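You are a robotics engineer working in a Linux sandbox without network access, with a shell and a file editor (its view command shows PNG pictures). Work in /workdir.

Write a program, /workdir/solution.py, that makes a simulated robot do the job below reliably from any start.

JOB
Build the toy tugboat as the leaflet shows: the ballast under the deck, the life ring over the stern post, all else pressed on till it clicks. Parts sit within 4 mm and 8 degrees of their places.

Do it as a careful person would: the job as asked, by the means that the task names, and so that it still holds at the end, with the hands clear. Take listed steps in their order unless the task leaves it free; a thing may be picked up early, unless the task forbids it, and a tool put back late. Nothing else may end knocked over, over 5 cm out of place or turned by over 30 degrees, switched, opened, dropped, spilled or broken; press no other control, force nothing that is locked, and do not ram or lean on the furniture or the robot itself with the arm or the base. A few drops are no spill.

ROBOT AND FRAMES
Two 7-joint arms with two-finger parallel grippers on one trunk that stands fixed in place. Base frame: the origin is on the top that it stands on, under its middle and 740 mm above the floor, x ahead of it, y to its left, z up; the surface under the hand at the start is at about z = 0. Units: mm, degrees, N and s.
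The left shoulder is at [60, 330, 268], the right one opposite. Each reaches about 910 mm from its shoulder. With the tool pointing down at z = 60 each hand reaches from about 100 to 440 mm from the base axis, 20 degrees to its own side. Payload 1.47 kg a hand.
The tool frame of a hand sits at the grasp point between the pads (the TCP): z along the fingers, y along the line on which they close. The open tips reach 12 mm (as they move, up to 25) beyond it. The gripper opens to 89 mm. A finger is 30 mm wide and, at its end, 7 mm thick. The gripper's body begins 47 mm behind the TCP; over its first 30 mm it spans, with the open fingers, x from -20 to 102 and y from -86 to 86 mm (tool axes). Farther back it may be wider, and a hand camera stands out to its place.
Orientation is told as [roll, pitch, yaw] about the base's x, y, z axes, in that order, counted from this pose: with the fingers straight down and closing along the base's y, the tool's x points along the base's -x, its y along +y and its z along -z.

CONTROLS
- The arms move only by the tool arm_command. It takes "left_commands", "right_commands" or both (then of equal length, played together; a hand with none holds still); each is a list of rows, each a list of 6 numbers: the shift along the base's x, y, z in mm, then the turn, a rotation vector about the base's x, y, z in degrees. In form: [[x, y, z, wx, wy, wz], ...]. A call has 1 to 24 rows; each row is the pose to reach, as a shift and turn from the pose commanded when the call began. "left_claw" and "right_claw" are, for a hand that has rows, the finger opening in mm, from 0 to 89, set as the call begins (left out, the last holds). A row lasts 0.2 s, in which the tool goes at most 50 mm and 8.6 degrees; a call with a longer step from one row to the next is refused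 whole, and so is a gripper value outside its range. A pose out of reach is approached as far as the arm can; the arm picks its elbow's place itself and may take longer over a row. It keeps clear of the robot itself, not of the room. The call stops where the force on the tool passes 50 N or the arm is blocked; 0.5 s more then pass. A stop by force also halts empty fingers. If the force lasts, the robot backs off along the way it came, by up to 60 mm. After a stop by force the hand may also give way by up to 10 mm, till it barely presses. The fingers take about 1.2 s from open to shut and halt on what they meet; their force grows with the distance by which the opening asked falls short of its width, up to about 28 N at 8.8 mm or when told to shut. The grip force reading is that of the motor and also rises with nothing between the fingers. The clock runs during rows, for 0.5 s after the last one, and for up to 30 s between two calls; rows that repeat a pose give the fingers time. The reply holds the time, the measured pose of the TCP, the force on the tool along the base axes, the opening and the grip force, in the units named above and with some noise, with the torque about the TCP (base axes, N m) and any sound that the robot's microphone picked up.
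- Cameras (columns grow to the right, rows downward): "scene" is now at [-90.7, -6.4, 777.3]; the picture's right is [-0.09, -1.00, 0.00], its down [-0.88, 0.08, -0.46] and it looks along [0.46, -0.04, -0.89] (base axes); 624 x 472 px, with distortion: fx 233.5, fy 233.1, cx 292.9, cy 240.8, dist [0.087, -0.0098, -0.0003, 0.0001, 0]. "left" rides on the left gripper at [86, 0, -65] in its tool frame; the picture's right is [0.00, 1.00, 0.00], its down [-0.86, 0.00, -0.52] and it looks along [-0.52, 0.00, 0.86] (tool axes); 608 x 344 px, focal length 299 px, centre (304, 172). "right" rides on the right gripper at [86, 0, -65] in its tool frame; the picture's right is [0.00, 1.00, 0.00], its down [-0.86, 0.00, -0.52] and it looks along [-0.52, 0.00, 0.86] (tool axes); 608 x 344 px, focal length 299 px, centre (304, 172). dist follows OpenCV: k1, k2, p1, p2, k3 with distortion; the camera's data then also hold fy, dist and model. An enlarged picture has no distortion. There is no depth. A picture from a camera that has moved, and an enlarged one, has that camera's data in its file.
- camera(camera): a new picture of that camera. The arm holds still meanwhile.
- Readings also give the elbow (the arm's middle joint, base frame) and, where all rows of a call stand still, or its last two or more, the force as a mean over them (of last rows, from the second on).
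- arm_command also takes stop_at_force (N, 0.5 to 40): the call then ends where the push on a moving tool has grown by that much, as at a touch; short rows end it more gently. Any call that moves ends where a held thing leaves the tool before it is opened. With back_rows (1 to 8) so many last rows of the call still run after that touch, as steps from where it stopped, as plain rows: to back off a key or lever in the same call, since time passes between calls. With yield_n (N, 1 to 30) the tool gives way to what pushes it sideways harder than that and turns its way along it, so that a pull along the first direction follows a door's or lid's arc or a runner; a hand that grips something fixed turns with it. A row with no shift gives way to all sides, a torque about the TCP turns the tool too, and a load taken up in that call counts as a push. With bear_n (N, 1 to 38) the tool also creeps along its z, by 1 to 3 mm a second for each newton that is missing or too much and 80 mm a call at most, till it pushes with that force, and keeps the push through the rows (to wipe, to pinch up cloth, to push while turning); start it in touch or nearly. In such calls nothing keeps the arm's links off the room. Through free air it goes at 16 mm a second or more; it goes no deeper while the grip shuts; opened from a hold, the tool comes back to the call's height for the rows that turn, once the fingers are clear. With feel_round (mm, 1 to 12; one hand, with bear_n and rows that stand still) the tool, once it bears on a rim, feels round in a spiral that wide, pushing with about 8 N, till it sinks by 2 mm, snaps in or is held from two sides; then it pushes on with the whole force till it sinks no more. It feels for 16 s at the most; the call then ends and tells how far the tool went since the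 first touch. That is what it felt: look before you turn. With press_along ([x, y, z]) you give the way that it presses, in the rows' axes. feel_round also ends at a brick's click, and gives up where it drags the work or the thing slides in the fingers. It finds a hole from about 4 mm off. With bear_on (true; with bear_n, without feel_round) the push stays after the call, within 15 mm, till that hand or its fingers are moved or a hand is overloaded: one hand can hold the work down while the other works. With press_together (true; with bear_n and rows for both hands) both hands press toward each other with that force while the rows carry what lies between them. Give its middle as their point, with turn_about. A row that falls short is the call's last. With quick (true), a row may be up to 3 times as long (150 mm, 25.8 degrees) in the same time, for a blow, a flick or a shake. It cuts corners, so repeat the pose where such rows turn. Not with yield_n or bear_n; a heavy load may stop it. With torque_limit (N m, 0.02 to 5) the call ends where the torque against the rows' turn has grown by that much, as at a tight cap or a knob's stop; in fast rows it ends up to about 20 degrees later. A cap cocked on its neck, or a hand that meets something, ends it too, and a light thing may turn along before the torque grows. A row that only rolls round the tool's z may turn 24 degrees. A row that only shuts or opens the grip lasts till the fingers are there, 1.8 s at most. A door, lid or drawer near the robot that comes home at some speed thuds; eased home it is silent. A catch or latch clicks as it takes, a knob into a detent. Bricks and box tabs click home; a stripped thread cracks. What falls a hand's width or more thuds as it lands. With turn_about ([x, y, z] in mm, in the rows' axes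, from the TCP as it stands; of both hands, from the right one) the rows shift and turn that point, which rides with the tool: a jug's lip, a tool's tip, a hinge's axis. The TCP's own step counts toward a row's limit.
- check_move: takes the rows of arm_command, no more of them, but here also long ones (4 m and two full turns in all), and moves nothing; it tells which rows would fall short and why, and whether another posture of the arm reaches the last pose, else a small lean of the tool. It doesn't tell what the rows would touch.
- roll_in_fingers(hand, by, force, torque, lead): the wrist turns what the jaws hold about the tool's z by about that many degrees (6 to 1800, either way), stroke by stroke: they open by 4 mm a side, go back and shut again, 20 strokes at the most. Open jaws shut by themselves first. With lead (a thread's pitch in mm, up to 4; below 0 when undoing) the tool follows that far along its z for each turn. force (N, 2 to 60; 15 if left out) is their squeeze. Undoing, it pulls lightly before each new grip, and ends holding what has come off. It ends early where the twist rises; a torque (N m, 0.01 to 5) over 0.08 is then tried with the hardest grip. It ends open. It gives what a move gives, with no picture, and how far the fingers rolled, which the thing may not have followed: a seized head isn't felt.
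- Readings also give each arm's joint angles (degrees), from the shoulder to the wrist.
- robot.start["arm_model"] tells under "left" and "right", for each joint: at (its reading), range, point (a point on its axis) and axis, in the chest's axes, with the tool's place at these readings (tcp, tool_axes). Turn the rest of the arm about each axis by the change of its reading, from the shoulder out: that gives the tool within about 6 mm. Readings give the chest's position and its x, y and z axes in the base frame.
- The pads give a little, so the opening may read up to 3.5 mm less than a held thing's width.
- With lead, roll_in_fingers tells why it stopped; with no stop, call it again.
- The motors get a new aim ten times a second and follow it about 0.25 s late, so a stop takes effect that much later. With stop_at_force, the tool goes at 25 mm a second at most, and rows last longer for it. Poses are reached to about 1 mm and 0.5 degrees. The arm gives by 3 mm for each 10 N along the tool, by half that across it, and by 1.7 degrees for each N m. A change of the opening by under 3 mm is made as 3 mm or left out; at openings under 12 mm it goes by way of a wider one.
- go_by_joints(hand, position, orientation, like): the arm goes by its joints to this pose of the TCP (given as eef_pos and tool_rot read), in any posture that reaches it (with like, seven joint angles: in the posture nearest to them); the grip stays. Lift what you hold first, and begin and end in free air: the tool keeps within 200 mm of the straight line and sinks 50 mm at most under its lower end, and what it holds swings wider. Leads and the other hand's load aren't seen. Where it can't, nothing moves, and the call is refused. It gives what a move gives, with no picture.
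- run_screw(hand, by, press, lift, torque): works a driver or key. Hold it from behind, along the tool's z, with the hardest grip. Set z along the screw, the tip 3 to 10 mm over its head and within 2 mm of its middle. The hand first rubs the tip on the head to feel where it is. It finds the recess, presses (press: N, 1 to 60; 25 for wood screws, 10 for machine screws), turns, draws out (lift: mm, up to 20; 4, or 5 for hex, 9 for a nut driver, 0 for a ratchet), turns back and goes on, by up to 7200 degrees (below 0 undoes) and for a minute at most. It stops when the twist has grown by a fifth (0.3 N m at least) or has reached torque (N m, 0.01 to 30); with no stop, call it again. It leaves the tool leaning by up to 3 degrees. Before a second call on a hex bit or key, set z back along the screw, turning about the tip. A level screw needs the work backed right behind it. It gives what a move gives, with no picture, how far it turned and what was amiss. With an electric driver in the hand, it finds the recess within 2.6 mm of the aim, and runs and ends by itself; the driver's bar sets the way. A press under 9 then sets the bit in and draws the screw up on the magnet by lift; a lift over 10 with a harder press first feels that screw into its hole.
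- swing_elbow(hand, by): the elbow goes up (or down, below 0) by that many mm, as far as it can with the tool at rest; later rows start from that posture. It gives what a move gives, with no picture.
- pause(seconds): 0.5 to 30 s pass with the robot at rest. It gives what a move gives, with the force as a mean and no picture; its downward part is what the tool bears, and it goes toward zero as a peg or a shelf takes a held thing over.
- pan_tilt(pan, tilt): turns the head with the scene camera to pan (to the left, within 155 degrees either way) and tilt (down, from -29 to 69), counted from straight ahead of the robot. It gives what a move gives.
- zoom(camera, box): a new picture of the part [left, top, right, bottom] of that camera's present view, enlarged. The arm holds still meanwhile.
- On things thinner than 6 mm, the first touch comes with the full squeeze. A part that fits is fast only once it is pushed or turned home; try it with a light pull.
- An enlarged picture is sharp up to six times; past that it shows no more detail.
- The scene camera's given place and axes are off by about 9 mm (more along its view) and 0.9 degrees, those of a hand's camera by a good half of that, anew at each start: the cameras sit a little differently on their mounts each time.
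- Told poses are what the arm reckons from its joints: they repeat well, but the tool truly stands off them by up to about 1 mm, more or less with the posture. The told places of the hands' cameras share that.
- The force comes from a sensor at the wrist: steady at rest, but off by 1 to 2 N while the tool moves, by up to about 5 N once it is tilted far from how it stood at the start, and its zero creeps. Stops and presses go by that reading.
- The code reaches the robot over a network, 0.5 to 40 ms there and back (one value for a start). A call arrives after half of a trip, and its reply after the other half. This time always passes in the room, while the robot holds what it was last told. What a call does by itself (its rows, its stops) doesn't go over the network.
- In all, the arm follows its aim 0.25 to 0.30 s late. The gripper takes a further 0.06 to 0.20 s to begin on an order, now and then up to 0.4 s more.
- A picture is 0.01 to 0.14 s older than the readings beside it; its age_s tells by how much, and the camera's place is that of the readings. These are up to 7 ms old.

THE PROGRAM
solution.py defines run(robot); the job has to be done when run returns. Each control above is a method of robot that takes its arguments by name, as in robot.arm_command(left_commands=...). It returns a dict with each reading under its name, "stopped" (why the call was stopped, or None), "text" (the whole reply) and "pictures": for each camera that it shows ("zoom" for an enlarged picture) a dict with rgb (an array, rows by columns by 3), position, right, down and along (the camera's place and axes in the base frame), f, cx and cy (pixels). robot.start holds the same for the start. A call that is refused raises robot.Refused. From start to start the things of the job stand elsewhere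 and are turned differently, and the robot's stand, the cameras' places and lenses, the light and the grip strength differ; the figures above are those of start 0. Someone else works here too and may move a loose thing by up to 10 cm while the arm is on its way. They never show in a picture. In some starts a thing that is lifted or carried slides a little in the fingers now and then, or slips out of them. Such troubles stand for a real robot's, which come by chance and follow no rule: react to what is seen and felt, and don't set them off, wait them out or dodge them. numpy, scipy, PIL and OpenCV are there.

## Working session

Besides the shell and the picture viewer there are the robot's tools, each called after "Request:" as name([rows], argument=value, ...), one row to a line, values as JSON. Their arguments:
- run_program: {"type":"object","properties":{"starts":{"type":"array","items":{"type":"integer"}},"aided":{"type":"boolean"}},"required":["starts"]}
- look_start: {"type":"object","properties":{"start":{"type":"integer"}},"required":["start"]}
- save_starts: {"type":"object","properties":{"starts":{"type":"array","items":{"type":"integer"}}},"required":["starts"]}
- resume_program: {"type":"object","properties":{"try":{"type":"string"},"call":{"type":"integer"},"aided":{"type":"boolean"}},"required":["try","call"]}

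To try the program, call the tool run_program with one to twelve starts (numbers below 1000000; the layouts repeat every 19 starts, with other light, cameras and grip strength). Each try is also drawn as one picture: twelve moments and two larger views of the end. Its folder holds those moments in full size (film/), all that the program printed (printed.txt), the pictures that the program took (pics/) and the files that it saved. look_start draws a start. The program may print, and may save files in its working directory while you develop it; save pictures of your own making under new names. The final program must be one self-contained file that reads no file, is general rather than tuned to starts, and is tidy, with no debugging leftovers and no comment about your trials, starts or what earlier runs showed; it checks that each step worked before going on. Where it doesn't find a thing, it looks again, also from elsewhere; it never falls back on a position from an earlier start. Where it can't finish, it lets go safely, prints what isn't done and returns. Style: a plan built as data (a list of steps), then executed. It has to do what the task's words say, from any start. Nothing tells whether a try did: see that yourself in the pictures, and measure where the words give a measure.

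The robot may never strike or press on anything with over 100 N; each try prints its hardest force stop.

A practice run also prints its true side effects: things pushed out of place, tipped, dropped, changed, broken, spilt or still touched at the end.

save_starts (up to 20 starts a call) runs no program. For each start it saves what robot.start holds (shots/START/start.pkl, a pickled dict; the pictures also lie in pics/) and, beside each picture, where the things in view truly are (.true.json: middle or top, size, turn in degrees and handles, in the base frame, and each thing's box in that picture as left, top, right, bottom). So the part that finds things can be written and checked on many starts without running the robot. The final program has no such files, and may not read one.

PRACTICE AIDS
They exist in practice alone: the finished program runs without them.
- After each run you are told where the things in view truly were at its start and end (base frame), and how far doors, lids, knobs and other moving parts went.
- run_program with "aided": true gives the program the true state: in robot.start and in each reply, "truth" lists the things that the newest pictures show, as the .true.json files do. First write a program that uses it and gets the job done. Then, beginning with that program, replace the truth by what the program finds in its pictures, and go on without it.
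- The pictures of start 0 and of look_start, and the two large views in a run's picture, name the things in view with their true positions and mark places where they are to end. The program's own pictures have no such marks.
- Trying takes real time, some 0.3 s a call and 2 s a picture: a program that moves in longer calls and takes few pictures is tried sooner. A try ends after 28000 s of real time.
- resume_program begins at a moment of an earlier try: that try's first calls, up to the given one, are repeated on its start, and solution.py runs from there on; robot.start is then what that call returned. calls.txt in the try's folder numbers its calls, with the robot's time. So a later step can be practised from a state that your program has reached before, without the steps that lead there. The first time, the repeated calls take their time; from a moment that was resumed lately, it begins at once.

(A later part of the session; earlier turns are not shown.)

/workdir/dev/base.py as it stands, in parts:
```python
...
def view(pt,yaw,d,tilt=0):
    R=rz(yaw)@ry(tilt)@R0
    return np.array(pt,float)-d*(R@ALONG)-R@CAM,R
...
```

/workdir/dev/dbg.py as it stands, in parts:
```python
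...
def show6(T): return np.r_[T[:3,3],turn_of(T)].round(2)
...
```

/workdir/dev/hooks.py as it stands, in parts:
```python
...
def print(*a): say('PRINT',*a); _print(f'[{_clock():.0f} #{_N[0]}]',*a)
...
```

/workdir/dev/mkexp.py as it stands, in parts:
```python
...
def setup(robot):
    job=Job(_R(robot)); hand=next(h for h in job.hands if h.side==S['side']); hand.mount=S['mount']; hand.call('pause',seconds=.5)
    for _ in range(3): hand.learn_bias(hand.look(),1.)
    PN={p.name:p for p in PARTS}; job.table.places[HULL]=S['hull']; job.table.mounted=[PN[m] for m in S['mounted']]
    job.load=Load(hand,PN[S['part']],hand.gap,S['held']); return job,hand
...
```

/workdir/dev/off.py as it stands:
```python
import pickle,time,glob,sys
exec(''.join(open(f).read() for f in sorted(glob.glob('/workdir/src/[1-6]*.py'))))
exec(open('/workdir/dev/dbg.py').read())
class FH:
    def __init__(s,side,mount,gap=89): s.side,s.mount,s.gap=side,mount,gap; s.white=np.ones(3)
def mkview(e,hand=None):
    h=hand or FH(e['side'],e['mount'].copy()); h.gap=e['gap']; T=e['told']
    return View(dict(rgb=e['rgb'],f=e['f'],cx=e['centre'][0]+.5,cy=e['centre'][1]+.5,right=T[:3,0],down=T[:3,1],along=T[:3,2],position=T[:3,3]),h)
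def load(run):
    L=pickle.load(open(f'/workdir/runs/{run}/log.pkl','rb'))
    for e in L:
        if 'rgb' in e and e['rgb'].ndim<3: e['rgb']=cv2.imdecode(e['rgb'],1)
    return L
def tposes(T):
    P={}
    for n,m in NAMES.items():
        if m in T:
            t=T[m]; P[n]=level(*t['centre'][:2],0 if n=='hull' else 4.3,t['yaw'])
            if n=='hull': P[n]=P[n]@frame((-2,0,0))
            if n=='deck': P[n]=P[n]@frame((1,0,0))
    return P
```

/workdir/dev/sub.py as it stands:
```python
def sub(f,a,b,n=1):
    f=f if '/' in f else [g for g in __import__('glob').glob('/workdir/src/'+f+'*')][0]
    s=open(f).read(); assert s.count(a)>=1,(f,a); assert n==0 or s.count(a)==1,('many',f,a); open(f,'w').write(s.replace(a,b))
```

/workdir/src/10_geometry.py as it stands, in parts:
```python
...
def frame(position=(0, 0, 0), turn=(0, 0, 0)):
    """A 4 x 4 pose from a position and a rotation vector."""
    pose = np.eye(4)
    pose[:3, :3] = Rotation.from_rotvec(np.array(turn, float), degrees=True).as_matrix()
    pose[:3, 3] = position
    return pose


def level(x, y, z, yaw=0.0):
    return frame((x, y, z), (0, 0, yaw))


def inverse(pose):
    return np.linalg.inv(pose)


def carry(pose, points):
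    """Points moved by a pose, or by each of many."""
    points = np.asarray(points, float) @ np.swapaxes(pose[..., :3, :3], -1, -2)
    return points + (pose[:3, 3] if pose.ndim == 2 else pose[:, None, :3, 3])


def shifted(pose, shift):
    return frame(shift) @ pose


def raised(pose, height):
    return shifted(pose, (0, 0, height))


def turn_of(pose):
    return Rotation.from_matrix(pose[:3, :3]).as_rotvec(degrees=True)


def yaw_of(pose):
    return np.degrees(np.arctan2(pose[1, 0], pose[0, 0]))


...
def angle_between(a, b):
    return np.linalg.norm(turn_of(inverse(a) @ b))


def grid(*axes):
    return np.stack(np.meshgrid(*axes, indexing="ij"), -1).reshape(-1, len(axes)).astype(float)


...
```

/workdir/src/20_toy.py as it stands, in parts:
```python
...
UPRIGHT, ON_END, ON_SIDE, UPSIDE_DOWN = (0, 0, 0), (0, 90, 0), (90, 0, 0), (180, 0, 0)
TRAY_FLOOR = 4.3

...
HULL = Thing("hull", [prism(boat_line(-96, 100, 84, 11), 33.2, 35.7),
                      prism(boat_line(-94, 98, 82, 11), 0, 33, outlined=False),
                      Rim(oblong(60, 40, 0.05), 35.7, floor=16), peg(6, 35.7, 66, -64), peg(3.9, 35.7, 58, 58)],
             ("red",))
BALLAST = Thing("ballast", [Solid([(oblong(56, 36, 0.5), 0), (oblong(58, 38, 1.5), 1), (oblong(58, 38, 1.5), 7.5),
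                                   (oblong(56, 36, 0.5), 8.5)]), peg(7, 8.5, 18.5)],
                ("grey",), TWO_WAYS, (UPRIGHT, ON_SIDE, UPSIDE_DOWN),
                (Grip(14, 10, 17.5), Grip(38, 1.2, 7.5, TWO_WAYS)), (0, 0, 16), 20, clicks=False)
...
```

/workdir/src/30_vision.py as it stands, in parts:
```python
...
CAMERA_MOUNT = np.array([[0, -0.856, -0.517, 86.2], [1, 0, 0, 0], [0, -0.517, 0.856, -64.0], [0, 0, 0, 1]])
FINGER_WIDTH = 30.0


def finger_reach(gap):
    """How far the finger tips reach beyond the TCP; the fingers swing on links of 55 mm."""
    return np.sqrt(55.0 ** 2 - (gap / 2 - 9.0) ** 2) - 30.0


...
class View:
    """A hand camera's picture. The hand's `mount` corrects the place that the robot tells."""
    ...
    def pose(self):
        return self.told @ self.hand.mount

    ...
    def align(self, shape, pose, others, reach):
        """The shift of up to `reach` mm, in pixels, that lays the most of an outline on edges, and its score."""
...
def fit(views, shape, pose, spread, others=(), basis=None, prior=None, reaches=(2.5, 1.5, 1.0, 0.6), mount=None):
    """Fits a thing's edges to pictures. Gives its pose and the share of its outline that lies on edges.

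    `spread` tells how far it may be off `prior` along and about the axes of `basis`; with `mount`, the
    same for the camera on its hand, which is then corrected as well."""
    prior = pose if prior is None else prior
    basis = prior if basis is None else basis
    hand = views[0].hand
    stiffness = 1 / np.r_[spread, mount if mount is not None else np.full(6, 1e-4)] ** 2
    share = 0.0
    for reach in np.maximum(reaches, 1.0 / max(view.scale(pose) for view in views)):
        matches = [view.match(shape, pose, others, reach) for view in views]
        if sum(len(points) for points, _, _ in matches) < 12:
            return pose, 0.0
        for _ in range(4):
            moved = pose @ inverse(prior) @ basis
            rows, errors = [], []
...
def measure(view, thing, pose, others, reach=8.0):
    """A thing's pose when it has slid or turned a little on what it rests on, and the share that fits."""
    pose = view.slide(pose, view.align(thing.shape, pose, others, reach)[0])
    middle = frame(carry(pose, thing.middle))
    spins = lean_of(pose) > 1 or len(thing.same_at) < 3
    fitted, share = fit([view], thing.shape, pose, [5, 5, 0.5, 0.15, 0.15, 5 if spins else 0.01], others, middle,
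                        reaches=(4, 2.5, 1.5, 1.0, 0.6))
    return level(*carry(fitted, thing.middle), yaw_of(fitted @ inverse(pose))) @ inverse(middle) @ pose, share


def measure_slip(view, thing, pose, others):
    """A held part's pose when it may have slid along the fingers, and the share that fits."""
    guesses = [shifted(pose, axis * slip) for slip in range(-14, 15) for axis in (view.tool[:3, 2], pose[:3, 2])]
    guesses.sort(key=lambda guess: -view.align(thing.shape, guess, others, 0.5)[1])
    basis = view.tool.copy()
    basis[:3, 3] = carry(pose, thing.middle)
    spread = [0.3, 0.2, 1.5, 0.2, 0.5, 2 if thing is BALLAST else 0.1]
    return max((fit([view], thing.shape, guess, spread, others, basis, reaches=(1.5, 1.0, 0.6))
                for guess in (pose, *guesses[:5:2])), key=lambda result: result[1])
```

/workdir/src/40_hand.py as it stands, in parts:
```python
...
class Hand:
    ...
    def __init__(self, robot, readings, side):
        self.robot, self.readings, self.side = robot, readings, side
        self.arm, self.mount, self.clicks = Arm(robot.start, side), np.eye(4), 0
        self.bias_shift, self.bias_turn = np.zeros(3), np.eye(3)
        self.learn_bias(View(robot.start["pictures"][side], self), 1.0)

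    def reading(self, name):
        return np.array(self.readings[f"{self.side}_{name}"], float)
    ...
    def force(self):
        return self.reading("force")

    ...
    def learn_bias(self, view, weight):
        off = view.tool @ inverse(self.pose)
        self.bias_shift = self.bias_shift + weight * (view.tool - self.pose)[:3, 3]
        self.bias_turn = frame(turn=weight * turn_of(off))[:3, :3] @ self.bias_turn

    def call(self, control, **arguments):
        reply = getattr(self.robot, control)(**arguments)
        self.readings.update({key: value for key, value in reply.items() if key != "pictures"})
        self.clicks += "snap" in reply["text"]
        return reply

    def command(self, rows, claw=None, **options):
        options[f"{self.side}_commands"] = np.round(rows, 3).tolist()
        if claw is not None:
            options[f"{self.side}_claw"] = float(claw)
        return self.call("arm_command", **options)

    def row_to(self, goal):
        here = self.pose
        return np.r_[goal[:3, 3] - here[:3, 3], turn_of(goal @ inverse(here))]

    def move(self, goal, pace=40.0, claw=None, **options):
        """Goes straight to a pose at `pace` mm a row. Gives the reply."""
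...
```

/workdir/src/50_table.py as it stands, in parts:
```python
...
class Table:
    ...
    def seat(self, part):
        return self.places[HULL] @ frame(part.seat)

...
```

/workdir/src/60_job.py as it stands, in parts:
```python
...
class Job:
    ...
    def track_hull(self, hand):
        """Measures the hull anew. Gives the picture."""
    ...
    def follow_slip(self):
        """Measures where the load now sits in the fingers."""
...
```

```bash
cd /workdir && cp -r src old/src_v3 && python3 - <<'E'
exec(open('dev/sub.py').read())
sub('20','TRAY_FLOOR = 4.3','TRAY_FLOOR = 4.2')
sub('30','''[5, 5, 0.5, 0.15, 0.15, 5 if spins else 0.01], others, middle,
                        reaches=(4, 2.5, 1.5, 1.0, 0.6))''','''[5, 5, FIXED, FIXED, FIXED, 5 if spins else FIXED], others,
                        middle, reaches=(4, 2.5, 1.5, 1.0, 0.6))''')
sub('30','''    return level(*carry(fitted, thing.middle), yaw_of(fitted @ inverse(pose))) @ inverse(middle) @ pose, share
''','''    return fitted, share
''')
sub('30','''    fitted, share = fit([view], thing.shape, pose, [5, 5, FIXED''','''    return fit([view], thing.shape, pose, [5, 5, FIXED''')
sub('30','''                        middle, reaches=(4, 2.5, 1.5, 1.0, 0.6))
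    return fitted, share
''','''               middle, reaches=(4, 2.5, 1.5, 1.0, 0.6))
''')
sub('30','FINGER_WIDTH = 30.0\n','FINGER_WIDTH = 30.0\nFIXED = 1e-4    # the spread of a measure that a fit may not change\n')
sub('30','np.full(6, 1e-4)','np.full(6, FIXED)')
s=open('src/30_vision.py').read()
s=s[:s.index('def measure_slip')]+'''def measure_slip(view, thing, pose, others):
    """A held part's pose and the share that fits. It may have slid down, or moved any way between the pads."""
    def best_fit(guesses, spread, axes):
        guesses = sorted(guesses, key=lambda guess: -view.align(thing.shape, guess, others, 0.5)[1])
        return max((fit([view], thing.shape, guess, spread, others, shifted(axes, carry(guess, thing.middle)),
                        reaches=(2.5, 1.5, 1.0, 0.6)) for guess in (pose, *guesses[:3])), key=lambda f: f[1])

    spin = 3 if thing is BALLAST else FIXED
    slid = best_fit([raised(pose, slip) for slip in range(-14, 15)], [FIXED, FIXED, 2, FIXED, FIXED, spin], np.eye(4))
    if slid[1] > 0.88:
        return slid
    axes = frame(turn=turn_of(view.tool))
    pads = shifted(axes, view.tool[:3, 3] + (finger_reach(view.gap) - 8) * axes[:3, 2])
    moved = best_fit([pads @ frame((x, 0, z), (0, pivot, 0)) @ inverse(pads) @ pose
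                      for x, z, pivot in grid((-3, 0, 3), range(-9, 10, 3), (-16, -8, 0, 8, 16))],
                     [1, 0.1, 2, FIXED, 4, spin], axes)
    return moved if moved[1] > slid[1] + 0.08 else slid
'''
open('src/30_vision.py','w').write(s)
sub('40','''        self.learn_bias(View(robot.start["pictures"][side], self), 1.0)
''','''        self.learn_bias(View(robot.start["pictures"][side], self), 1.0)
        self.aim = self.pose
''')
sub('40','''        return self.call("arm_command", **options)

    def row_to(self, goal):
        here = self.pose
        return np.r_[goal[:3, 3] - here[:3, 3], turn_of(goal @ inverse(here))]
''','''        reply = self.call("arm_command", **options)
        self.aim = self.aim_after(rows[-1])
        miss = self.row_to(self.pose)
        astray = reply["stopped"] or "bear_n" in options or np.linalg.norm(miss) > 2
        self.aim = self.aim_after(miss * (1 if astray else 0.3))
        return reply

    def aim_after(self, row):
        """Rows count from the pose last commanded, which the tool misses a little, anew each time."""
        return frame(self.aim[:3, 3] + row[:3], turn_of(frame(turn=row[3:]) @ self.aim))

    def row_to(self, goal):
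        return np.r_[goal[:3, 3] - self.aim[:3, 3], turn_of(goal @ inverse(self.aim))]
''')
E
cat > dev/x2.py <<'E'
def run(robot):
    job,hand=setup(robot); hand.aim=hand.pose; load=job.load; part=load.part; here=hand.pose
    yaw=min(part.same_at,key=lambda y:angle_between(job.table.seat(part)@level(0,0,0,y)@inverse(load.held),here))
    rng=np.random.default_rng(1)
    for trial in range(24):
        hand.move(here,pace=20); h0=job.table.places[HULL]; job.track_hull(hand); dh=show6(inverse(h0)@job.table.places[HULL])[[0,1,5]]
        h=load.held; job.follow_slip(); ds=show6(inverse(h)@load.held)
        goal=job.table.seat(part)@level(0,0,0,yaw)@inverse(load.held); X,Y=goal[:3,0],goal[:3,1]
        def err(): d=hand.pose[:3,3]-goal[:3,3]; return np.array([d@X,d@Y,d[2]]).round(1)
        r,a=[0,.8,1.2,1.6,2.2,3][trial//4],trial*np.pi/2
        g=shifted(goal,r*np.cos(a)*X+r*np.sin(a)*Y)
        hand.move(raised(g,part.entry+2.5),pace=10)
        rep=hand.move(raised(g,part.entry-6),pace=.5,stop_at_force=3)
        print(f'hull {dh} slip {ds[[0,2,4]]} | try {r*np.cos(a):.1f} {r*np.sin(a):.1f}','stop' if rep['stopped'] else 'free',err(),end=' ')
        if rep['stopped']:
            for k in range(3):
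                t=np.arange(1,25); rad=(.7,1.5,2.5)[k]*np.minimum(np.minimum(t/4,1),(24-t)/4)
                rows=np.c_[rad*np.cos(t*np.pi/4),rad*np.sin(t*np.pi/4),np.zeros((24,4))]
                if k==0:
                    hand.move(raised(hand.aim,1.5),pace=1); rep=hand.move(raised(hand.aim,-6),pace=.5,stop_at_force=3); print('| peck','stop' if rep['stopped'] else 'free',err(),end=' ')
                    if not rep['stopped']: break
                rows[:,2]=-np.minimum(t*.4,1.2)
                rep=hand.command(rows,stop_at_force=10); print(f'| wig{k}','stop' if rep['stopped'] else '',err(),hand.force[2],end=' ')
                rep=hand.move(raised(hand.aim,-4),pace=.5,stop_at_force=2); print('stop' if rep['stopped'] else 'free',err(),end=' ')
                if not rep['stopped']: break
        print()
        hand.move(raised(hand.aim,part.entry+3-err()[2]),pace=4)
E
python3 dev/mkexp.py 014_start12 115 dev/x2.py && python3 -c "import solution"
```

```text
(no output)
```

Request:
resume_program(try="014_start12", call=115)

```text
start 12: the program ran to its end; ended at 594 s after 250 calls; force stops 0; side effects: tug funnel is still touched; picture: runs/016_start12/film.png
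truly, at the start (base frame, mm): tugboat hull middle [363.0, 228.0, 33.0], turned 63.0 degrees; ballast block middle [621.0, 477.0, 13.0], turned -134.0 degrees; life ring middle [567.0, 421.0, 9.0], turned -134.0 degrees; tugboat deck middle [633.0, 375.0, 15.0], turned -134.0 degrees; tugboat cabin middle [266.0, -4.0, 20.0], turned -133.0 degrees; wheelhouse middle [215.0, -58.0, 19.0], turned -133.0 degrees; wheelhouse roof middle [166.0, -110.0, 13.0], turned -133.0 degrees; roof lamp middle [108.0, -53.0, 15.0], turned -133.0 degrees; tugboat funnel middle [206.0, 52.0, 29.0], turned -133.0 degrees; funnel top middle [157.0, 0.0, 11.0], turned -133.0 degrees; toy sailor middle [525.0, 378.0, 22.0], turned -134.0 degrees; tugboat leaflet middle [590.0, 42.0, 133.0], turned -133.0 degrees; deck tray middle [605.0, 401.0, 6.0], turned -134.0 degrees; cabin tray middle [188.0, -29.0, 6.0], turned -133.0 degrees
truly, at the end (base frame, mm): tugboat hull middle [374.0, 227.0, 33.0], turned 61.0 degrees; life ring middle [567.0, 421.0, 9.0], turned -134.0 degrees; tugboat deck middle [373.0, 224.0, 47.0], turned 61.0 degrees; tugboat cabin middle [266.0, -4.0, 20.0], turned -133.0 degrees; wheelhouse middle [215.0, -58.0, 19.0], turned -133.0 degrees; wheelhouse roof middle [166.0, -110.0, 13.0], turned -133.0 degrees; roof lamp middle [108.0, -53.0, 15.0], turned -133.0 degrees; tugboat funnel middle [358.0, 198.0, 85.0], turned -104.0 degrees; funnel top middle [157.0, 0.0, 11.0], turned -133.0 degrees; toy sailor middle [525.0, 378.0, 22.0], turned -134.0 degrees; tugboat leaflet middle [590.0, 42.0, 133.0], turned -133.0 degrees; cabin tray middle [188.0, -29.0, 6.0], turned -133.0 degrees; deck tray middle [605.0, 401.0, 6.0], turned -134.0 degrees
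g0  [0.5 1.8 7.9] 0.4 free [0.  1.1 4.8] 
hull [-1.17 -0.38  0.1 ] slip [0. 0. 0.] | try -1.2 0.0 free [-0.8  0.   5.9] 
hull [ 0.27  0.31 -0.22] slip [-0.   -0.01  0.  ] | try -0.0 -1.2 stop [ 0.2 -1.1 10.3] | peck stop [ 0.2 -0.8 10.1] | wig0  [-0.3 -1.1  9.3] 1.1 free [-0.1 -1.3  4.6] 
hull [ 1.73  0.11 -0.12] slip [0. 0. 0.] | try 1.6 -0.0 stop [ 1.3  0.2 10.1] | peck stop [1.7 0.1 9.6] | wig0  [1.8 0.5 8.6] 0.3 free [ 1.3 -0.1  5.1] 
hull [ 0.28 -1.07  0.32] slip [-0. -0.  0.] | try -0.0 1.6 stop [-0.1  1.3  9.9] | peck stop [0.1 1.1 9.4] | wig0  [0.  1.1 8.2] 0.1 free [-0.5  1.7  4.9] 
hull [-1.16  0.08 -0.08] slip [0. 0. 0.] | try -1.6 0.0 stop [-1.2  0.2  9. ] | peck free [-1.8  0.3  5.4] 
hull [ 0.06  1.04 -0.85] slip [-0.    0.02  0.  ] | try -0.0 -1.6 stop [-0.2 -1.7 11.4] | peck stop [ 0.1 -1.9 11.4] | wig0  [-0.3 -1.3 10.1] 0.4 free [ 0.  -0.9  5.4] 
hull [ 1.77 -0.49  0.08] slip [-0.   -0.04  0.  ] | try 2.2 -0.0 stop [ 2.2  0.  10.9] | peck stop [ 2.2 -0.1 10.8] | wig0  [ 2.3 -0.1  9.7] 0.2 stop [ 2.3 -0.1  9.6] | wig1  [ 2.3 -0.2  8.3] 0.4 free [ 2.  -0.3  4.9] 
hull [ 0.25 -2.2   0.72] slip [0. 0. 0.] | try -0.0 2.2 stop [ 0.2  1.9 10.1] | peck stop [0.2 1.7 9.9] | wig0  [-0.1  2.1  8.7] 0.3 free [0.3 2.2 5. ] 
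hull [-1.72 -0.36  0.15] slip [0.   0.01 0.  ] | try -2.2 0.0 stop [-2.1 -0.1  9. ] | peck free [-2.2  0.2  5.1] 
hull [ 0.43  1.24 -0.95] slip [0.   0.01 0.  ] | try -0.0 -2.2 stop [-0.1 -2.  10.9] | peck stop [ 0.4 -2.  10.8] | wig0  [-0.3 -1.8  9.4] 0.4 free [ 0.1 -1.9  6.1] 
hull [ 2.   -0.63  0.09] slip [0.   0.02 0.  ] | try 3.0 -0.0 stop [ 3.3 -0.1 11.1] | peck stop [ 3.3  0.2 11.1] | wig0  [ 3.3  0.1 11.1] 3.6 stop [ 2.9  0.1 11.1] | wig1  [ 2.9 -0.4  9.3] -0.1 stop [ 3.1 -0.4  9.3] | wig2  [ 4.1 -0.2  8.8] 0.2 free [ 3.5 -0.7  4.1] 
hull [ 0.45 -3.55  1.33] slip [-0.   -0.04  0.  ] | try -0.0 3.0 stop [ 0.5  2.8 11.3] | peck stop [ 0.5  3.  11.3] | wig0  [ 0.2  3.4 11.3] 3.1 stop [-0.2  3.5 11.3] | wig1  [ 0.7  3.5 10.3] 0.1 free [0.9 3.7 5.9] 
hull [-3.24 -0.48  0.16] slip [-0.   -0.02  0.  ] | try -3.0 0.0 stop [-2.8 -0.4 11.4] | peck stop [-3.  -0.3 11.1] | wig0  [-2.5  0.5 10.2] -0.1 stop [-2.6 -0.2  9.2] | wig1  [-3.2  0.2  7.4] 0.0 free [-3.1  0.2  4.2] 
hull [-0.64  2.02 -2.15] slip [0.   0.05 0.  ] | try -0.0 -3.0 stop [ 0.1 -2.8 10.9] | peck stop [ 0.4 -2.7 11.1] | wig0  [ 0.3 -2.7 11. ] 3.3 stop [ 0.  -2.6 11.1] | wig1  [ 0.3 -2.5  9.6] 0.1 stop [ 0.3 -2.6  9.1] | wig2  [ 0.2 -3.1  8.2] 0.0 free [-0.2 -2.9  4.8]
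```

```bash
cd /workdir && sed -e 's/  */ /g; s/\[ /[/g; s/ \]/]/g' runs/016_start12/printed.txt | head -10 | cut -c1-250; python3 dev/mkexp.py 014_start12 207 dev/x2.py
```

```text
hull [0.12 0.09 0.05] slip [-0. -0.02 -0.] | try 0.0 0.0 stop [0.2 0.4 9.2] | peck stop [0.1 0.5 8.9] | wig0 [-0.2 0.6 8.1] -0.2 free [0.3 0.2 4.4] 
hull [-0.03 -0.38 -0.02] slip [-0. 0.04 -0.] | try 0.0 0.0 stop [0.2 0. 9.6] | peck stop [0.5 -0. 9.8] | wig0 [-0.1 0.2 8.6] -0.1 free [0.2 0.2 5.1] 
hull [-0.13 -0.55 0.2] slip [-0. -0.02 -0.] | try -0.0 0.0 stop [0.4 0.1 9.5] | peck stop [0.1 0.3 9.3] | wig0 [0.3 1. 8.4] -0.3 free [-0.4 -0.1 3.7] 
hull [0.21 0.32 -0.28] slip [-0. -0.01 -0.] | try -0.0 -0.0 stop [-0.1 0.2 9.2] | peck stop [-0. 0.1 9.1] | wig0 [0.4 -0.1 8.1] 0.2 free [-0.2 0.3 3.7] 
hull [0.13 -0.74 -0.09] slip [-0. 0.01 0.] | try 0.8 -0.0 stop [0.5 0.1 9.9] | peck stop [0.8 0.2 10.1] | wig0 [0.9 -0.4 9.2] 0.1 stop [0.9 -0.3 9.1] | wig1 [0.8 0.4 7.5] -0.3 free [0.8 -0.1 4.3] 
hull [0.14 -1.11 -0.17] slip [0. -0.02 0.] | try 0.0 0.8 stop [0. 0.7 9.5] | peck stop [0.1 0.6 9.6] | wig0 [0.2 0.1 8.4] 0.3 free [-0.4 0.9 5.3] 
hull [-0.4 -0.22 0.01] slip [0. 0.01 0.] | try -0.8 0.0 free [-0.8 0.2 6.1] 
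hull [0.29 0.23 -0.23] slip [0. 0.01 0.] | try -0.0 -0.8 stop [-0. -0.7 10.2] | peck stop [-0. -0.7 10.4] | wig0 [-0.1 -0.1 9.5] 0.3 stop [0.3 -0.1 9.2] | wig1 [0.3 -0.4 7.6] 0.5 free [-0.2 -1.2 4.6] 
hull [1.28 -0.68 -0.18] slip [-0. -0.02 0.] | try 1.2 -0.0 stop [1.4 -0.5 10.2] | peck stop [1.2 -0.3 9.9] | wig0 [1.5 0.7 9.4] 0.2 free [0.9 -0.1 4.5] 
hull [0.44 -1.11 0.45] slip [0. 0.05 0.] | try 0.0 1.2 stop [0.3 1.2 9.4] | peck stop [0.2 1. 9.6] | wig0 [0.5 1.8 7.9] 0.4 free [0. 1.1 4.8] 
```

Request:
resume_program(try="014_start12", call=207)

```text
start 12: the program ran to its end; ended at 756 s after 258 calls; force stops 0; side effects: tug sailor is still touched; picture: runs/017_start12/film.png
truly, at the start (base frame, mm): tugboat hull middle [363.0, 228.0, 33.0], turned 63.0 degrees; ballast block middle [621.0, 477.0, 13.0], turned -134.0 degrees; life ring middle [567.0, 421.0, 9.0], turned -134.0 degrees; tugboat deck middle [633.0, 375.0, 15.0], turned -134.0 degrees; tugboat cabin middle [266.0, -4.0, 20.0], turned -133.0 degrees; wheelhouse middle [215.0, -58.0, 19.0], turned -133.0 degrees; wheelhouse roof middle [166.0, -110.0, 13.0], turned -133.0 degrees; roof lamp middle [108.0, -53.0, 15.0], turned -133.0 degrees; tugboat funnel middle [206.0, 52.0, 29.0], turned -133.0 degrees; funnel top middle [157.0, 0.0, 11.0], turned -133.0 degrees; toy sailor middle [525.0, 378.0, 22.0], turned -134.0 degrees; tugboat leaflet middle [590.0, 42.0, 133.0], turned -133.0 degrees; deck tray middle [605.0, 401.0, 6.0], turned -134.0 degrees; cabin tray middle [188.0, -29.0, 6.0], turned -133.0 degrees
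truly, at the end (base frame, mm): tugboat hull middle [382.0, 253.0, 33.0], turned 70.0 degrees; tugboat deck middle [381.0, 250.0, 47.0], turned 70.0 degrees; tugboat cabin middle [386.0, 262.0, 61.0], turned 70.0 degrees; wheelhouse middle [215.0, -58.0, 19.0], turned -133.0 degrees; wheelhouse roof middle [166.0, -110.0, 13.0], turned -133.0 degrees; roof lamp middle [108.0, -53.0, 15.0], turned -133.0 degrees; tugboat funnel middle [371.0, 221.0, 70.0], turned -94.0 degrees; funnel top middle [157.0, 0.0, 11.0], turned -133.0 degrees; toy sailor middle [401.0, 306.0, 81.0], turned -73.0 degrees; deck tray middle [605.0, 401.0, 6.0], turned -134.0 degrees; tugboat leaflet middle [590.0, 42.0, 133.0], turned -133.0 degrees; cabin tray middle [188.0, -29.0, 6.0], turned -133.0 degrees
[-0.77 -0.34  0.82] slip [ 0.   -0.06  0.  ] | try -0.0 -1.2 stop [ 0.1 -0.7  9.3] | peck stop [ 0.2 -1.1  8.7] | wig0  [ 0.  -0.6  7.2] 0.0 free [ 0.  -0.9  3.7] 
hull [1.22 0.48 0.81] slip [-1.03 -0.26  1.19] | try 1.6 -0.0 stop [ 2.1 -0.1 10.1] | peck stop [ 2.3  0.3 10.1] | wig0  [ 1.9 -0.5 10.1] 3.8 stop [ 1.7 -0.9 10.1] | wig1  [ 1.6 -0.  10. ] 3.7 stop [ 1.5 -0.4 10.1] | wig2  [ 1.9 -0.6  9. ] 0.3 stop [ 1.9 -0.1  8.2] 
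hull [ 4.75 -0.38  0.59] slip [ 0.   -0.14  0.  ] | try -0.0 1.6 stop [ 0.4  2.  10. ] | peck stop [0.4 2.2 9.9] | wig0  [0.1 1.7 9.8] 3.4 stop [-0.   1.3  9.8] | wig1  [-0.1  1.9  9.8] 4.0 stop [-0.2  1.5  9.8] | wig2  [0.2 2.  8.5] 0.1 stop [0.3 2.1 8.3] 
hull [ 1.58 -1.56  0.59] slip [ 0.   -0.11  0.  ] | try -1.6 0.0 stop [-1.3 -0.3  8.1] | peck free [-1.4 -0.2  3.9] 
hull [ 0.11 -0.01  0.32] slip [ 0.   -0.01  0.  ] | try -0.0 -1.6 stop [ 0.1 -1.6  9.3] | peck stop [-0.1 -1.4  8.8] | wig0  [-0.2 -1.7  7.8] 0.0 free [-0.3 -1.5  4.3] 
hull [1.55 0.81 1.21] slip [ 0.   -0.02  0.  ] | try 2.2 -0.0 stop [2.4 0.  9.7] | peck stop [2.4 0.3 9.7] | wig0  [2.7 0.  9.7] 2.9 stop [ 2.7 -0.4  9.8] | wig1  [2.  0.3 9.7] 3.6 stop [1.9 0.  9.7] | wig2  [1.8 0.3 9.7] 3.8 stop [ 1.8 -0.1  9.7] 
hull [-0.81 -0.54 -0.06] slip [ 0.   -0.02  0.  ] | try -0.0 2.2 stop [0.7 2.8 9.6] | peck stop [0.8 3.  9.9] | wig0  [0.6 2.6 8.9] 0.9 stop [0.7 2.6 8.9] | wig1  [0.2 2.4 7.4] -0.5 free [0.1 2.7 4. ] 
hull [ 1.65 -1.63 -0.56] slip [-0.53  0.5   2.78] | try -2.2 0.0 free [-1.3 -0.   7.4] 
hull [0.1  0.19 0.16] slip [-0.    0.01  0.  ] | try -0.0 -2.2 stop [ 1.2 -1.8 10.2] | peck stop [ 1.4 -1.8 10.2] | wig0  [ 0.8 -2.5  8.7] -0.1 free [ 0.5 -1.8  4.7] 
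hull [3.99 0.85 1.35] slip [-0.  0. -0.] | try 3.0 -0.0 stop [3.7 0.3 9.9] | peck stop [4.3 0.4 9.9] | wig0  [ 3.3 -0.3 10.1] 4.0 stop [ 3.1 -0.7 10.1] | wig1  [ 3.  -0.4 10.1] 4.1 stop [ 3.1 -0.6 10.1] | wig2  [ 2.7 -0.6 10.1] 4.3 stop [ 2.9 -0.7 10.1] 
hull [-1.66 -0.23 -0.06] slip [ 0.   -0.05  0.  ] | try -0.0 3.0 stop [0.7 3.8 9.9] | peck stop [ 1.   3.9 10.1] | wig0  [ 0.8  3.2 10. ] 3.3 stop [ 0.7  2.8 10. ] | wig1  [0.5 3.7 8.7] 0.4 stop [0.6 3.4 8. ] | wig2  [0.2 3.7 6.9] -0.1 free [0.1 3.5 3.7] 
hull [ 1.48 -2.37 -1.  ] slip [ 0.   -0.06  0.  ] | try -3.0 0.0 free [-1.6  0.5  7.9] 
hull [-0.37  0.13  0.01] slip [-0.    0.02  0.  ] | try -0.0 -3.0 stop [ 0.3 -2.6  9.9] | peck stop [ 0.3 -2.4  9.8] | wig0  [ 0.  -3.1  9.7] 3.3 stop [-0.  -3.5  9.7] | wig1  [ 0.1 -2.5  8.6] 0.1 free [-0.1 -2.4  5.2]
```

```bash
cd /workdir && sed -e 's/  */ /g; s/\[ /[/g; s/ \]/]/g' runs/017_start12/printed.txt | head -12 | cut -c1-270; ls runs | tail -4
```

```text
hull [0.01 0.18 0.03] slip [-0. 0.01 -0.] | try 0.0 0.0 stop [0.2 -0.4 10.3] | peck stop [-0.2 -0. 10.1] | wig0 [-0.3 -0.1 8.8] 0.3 free [0.2 -0.5 4.8] 
hull [1.28 -0.38 0.63] slip [0. -0.05 0.] | try 0.0 0.0 stop [0.1 -0.2 10.4] | peck stop [-0. 0.2 10.3] | wig0 [0.3 -0.5 8.7] 0.7 free [0.1 -0.2 4.9] 
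hull [1.46 0.07 0.07] slip [0. -0.03 0.] | try -0.0 0.0 stop [0.1 0.6 9.8] | peck stop [-0.1 0.6 9.7] | wig0 [-0.6 0.4 8.3] 0.3 free [-0.1 -0.2 5.3] 
hull [1.42 0.03 0.24] slip [0. -0.04 0.] | try -0.0 -0.0 stop [0.2 -0.2 10.1] | peck stop [0.3 -0.3 10.2] | wig0 [-0.3 -0. 9.5] 0.6 free [-0.3 -0. 5.3] 
hull [0.94 0.06 0.13] slip [0. -0.05 0.] | try 0.8 -0.0 stop [0.5 0.5 9.9] | peck stop [0.4 0.5 9.8] | wig0 [0.2 0.5 8.5] 0.6 free [0.3 0.6 5.1] 
hull [1.74 -0.24 0.08] slip [0. -0.06 0.] | try 0.0 0.8 stop [-0.1 1.3 9.8] | peck stop [0.1 1.2 9.9] | wig0 [0.1 0.5 8.3] 0.7 free [0.3 0.6 4.8] 
hull [1.43 -0.31 -0.08] slip [0. -0.04 0.] | try -0.8 0.0 free [-0.9 -0.5 7.3] 
hull [0.05 0.16 0.09] slip [0. -0.02 0.] | try -0.0 -0.8 stop [-0.2 -0.7 9.7] | peck stop [-0.5 -0.2 9.3] | wig0 [-0.7 -0.5 7.8] -0.1 free [-0.1 -1.1 5.] 
hull [1.11 0.43 0.8] slip [0. -0.04 0.] | try 1.2 -0.0 stop [1.5 -0.2 10.4] | peck stop [1.8 0.1 10.5] | wig0 [1.5 0.2 8.9] -0.1 stop [1.5 0.2 8.8] | wig1 [0.6 -0.3 7.8] 0.3 free [1.3 -0. 4.3] 
hull [2.81 -0.16 0.64] slip [0. -0.04 0.] | try 0.0 1.2 stop [0.9 1.2 10.] | peck stop [0.9 1.1 10.] | wig0 [0.4 1.7 8.7] 0.3 stop [0.3 1.7 8.6] | wig1 [0.2 1.6 7.6] 0.4 free [0.1 1.2 3.] 
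hull [2.43 -1.31 -0.72] slip [0. -0.06 0.] | try -1.2 0.0 stop [-1.7 -0.5 8.8] | peck stop [-1.7 -0.1 8.9] | wig0 [-1.9 -0.2 7.5] -0.3 free [-1.8 -0.1 4.1] 
hull [-0.77 -0.34 0.82] slip [0. -0.06 0.] | try -0.0 -1.2 stop [0.1 -0.7 9.3] | peck stop [0.2 -1.1 8.7] | wig0 [0. -0.6 7.2] 0.0 free [0. -0.9 3.7] 
014_start16
015_start12
016_start12
017_start12
```

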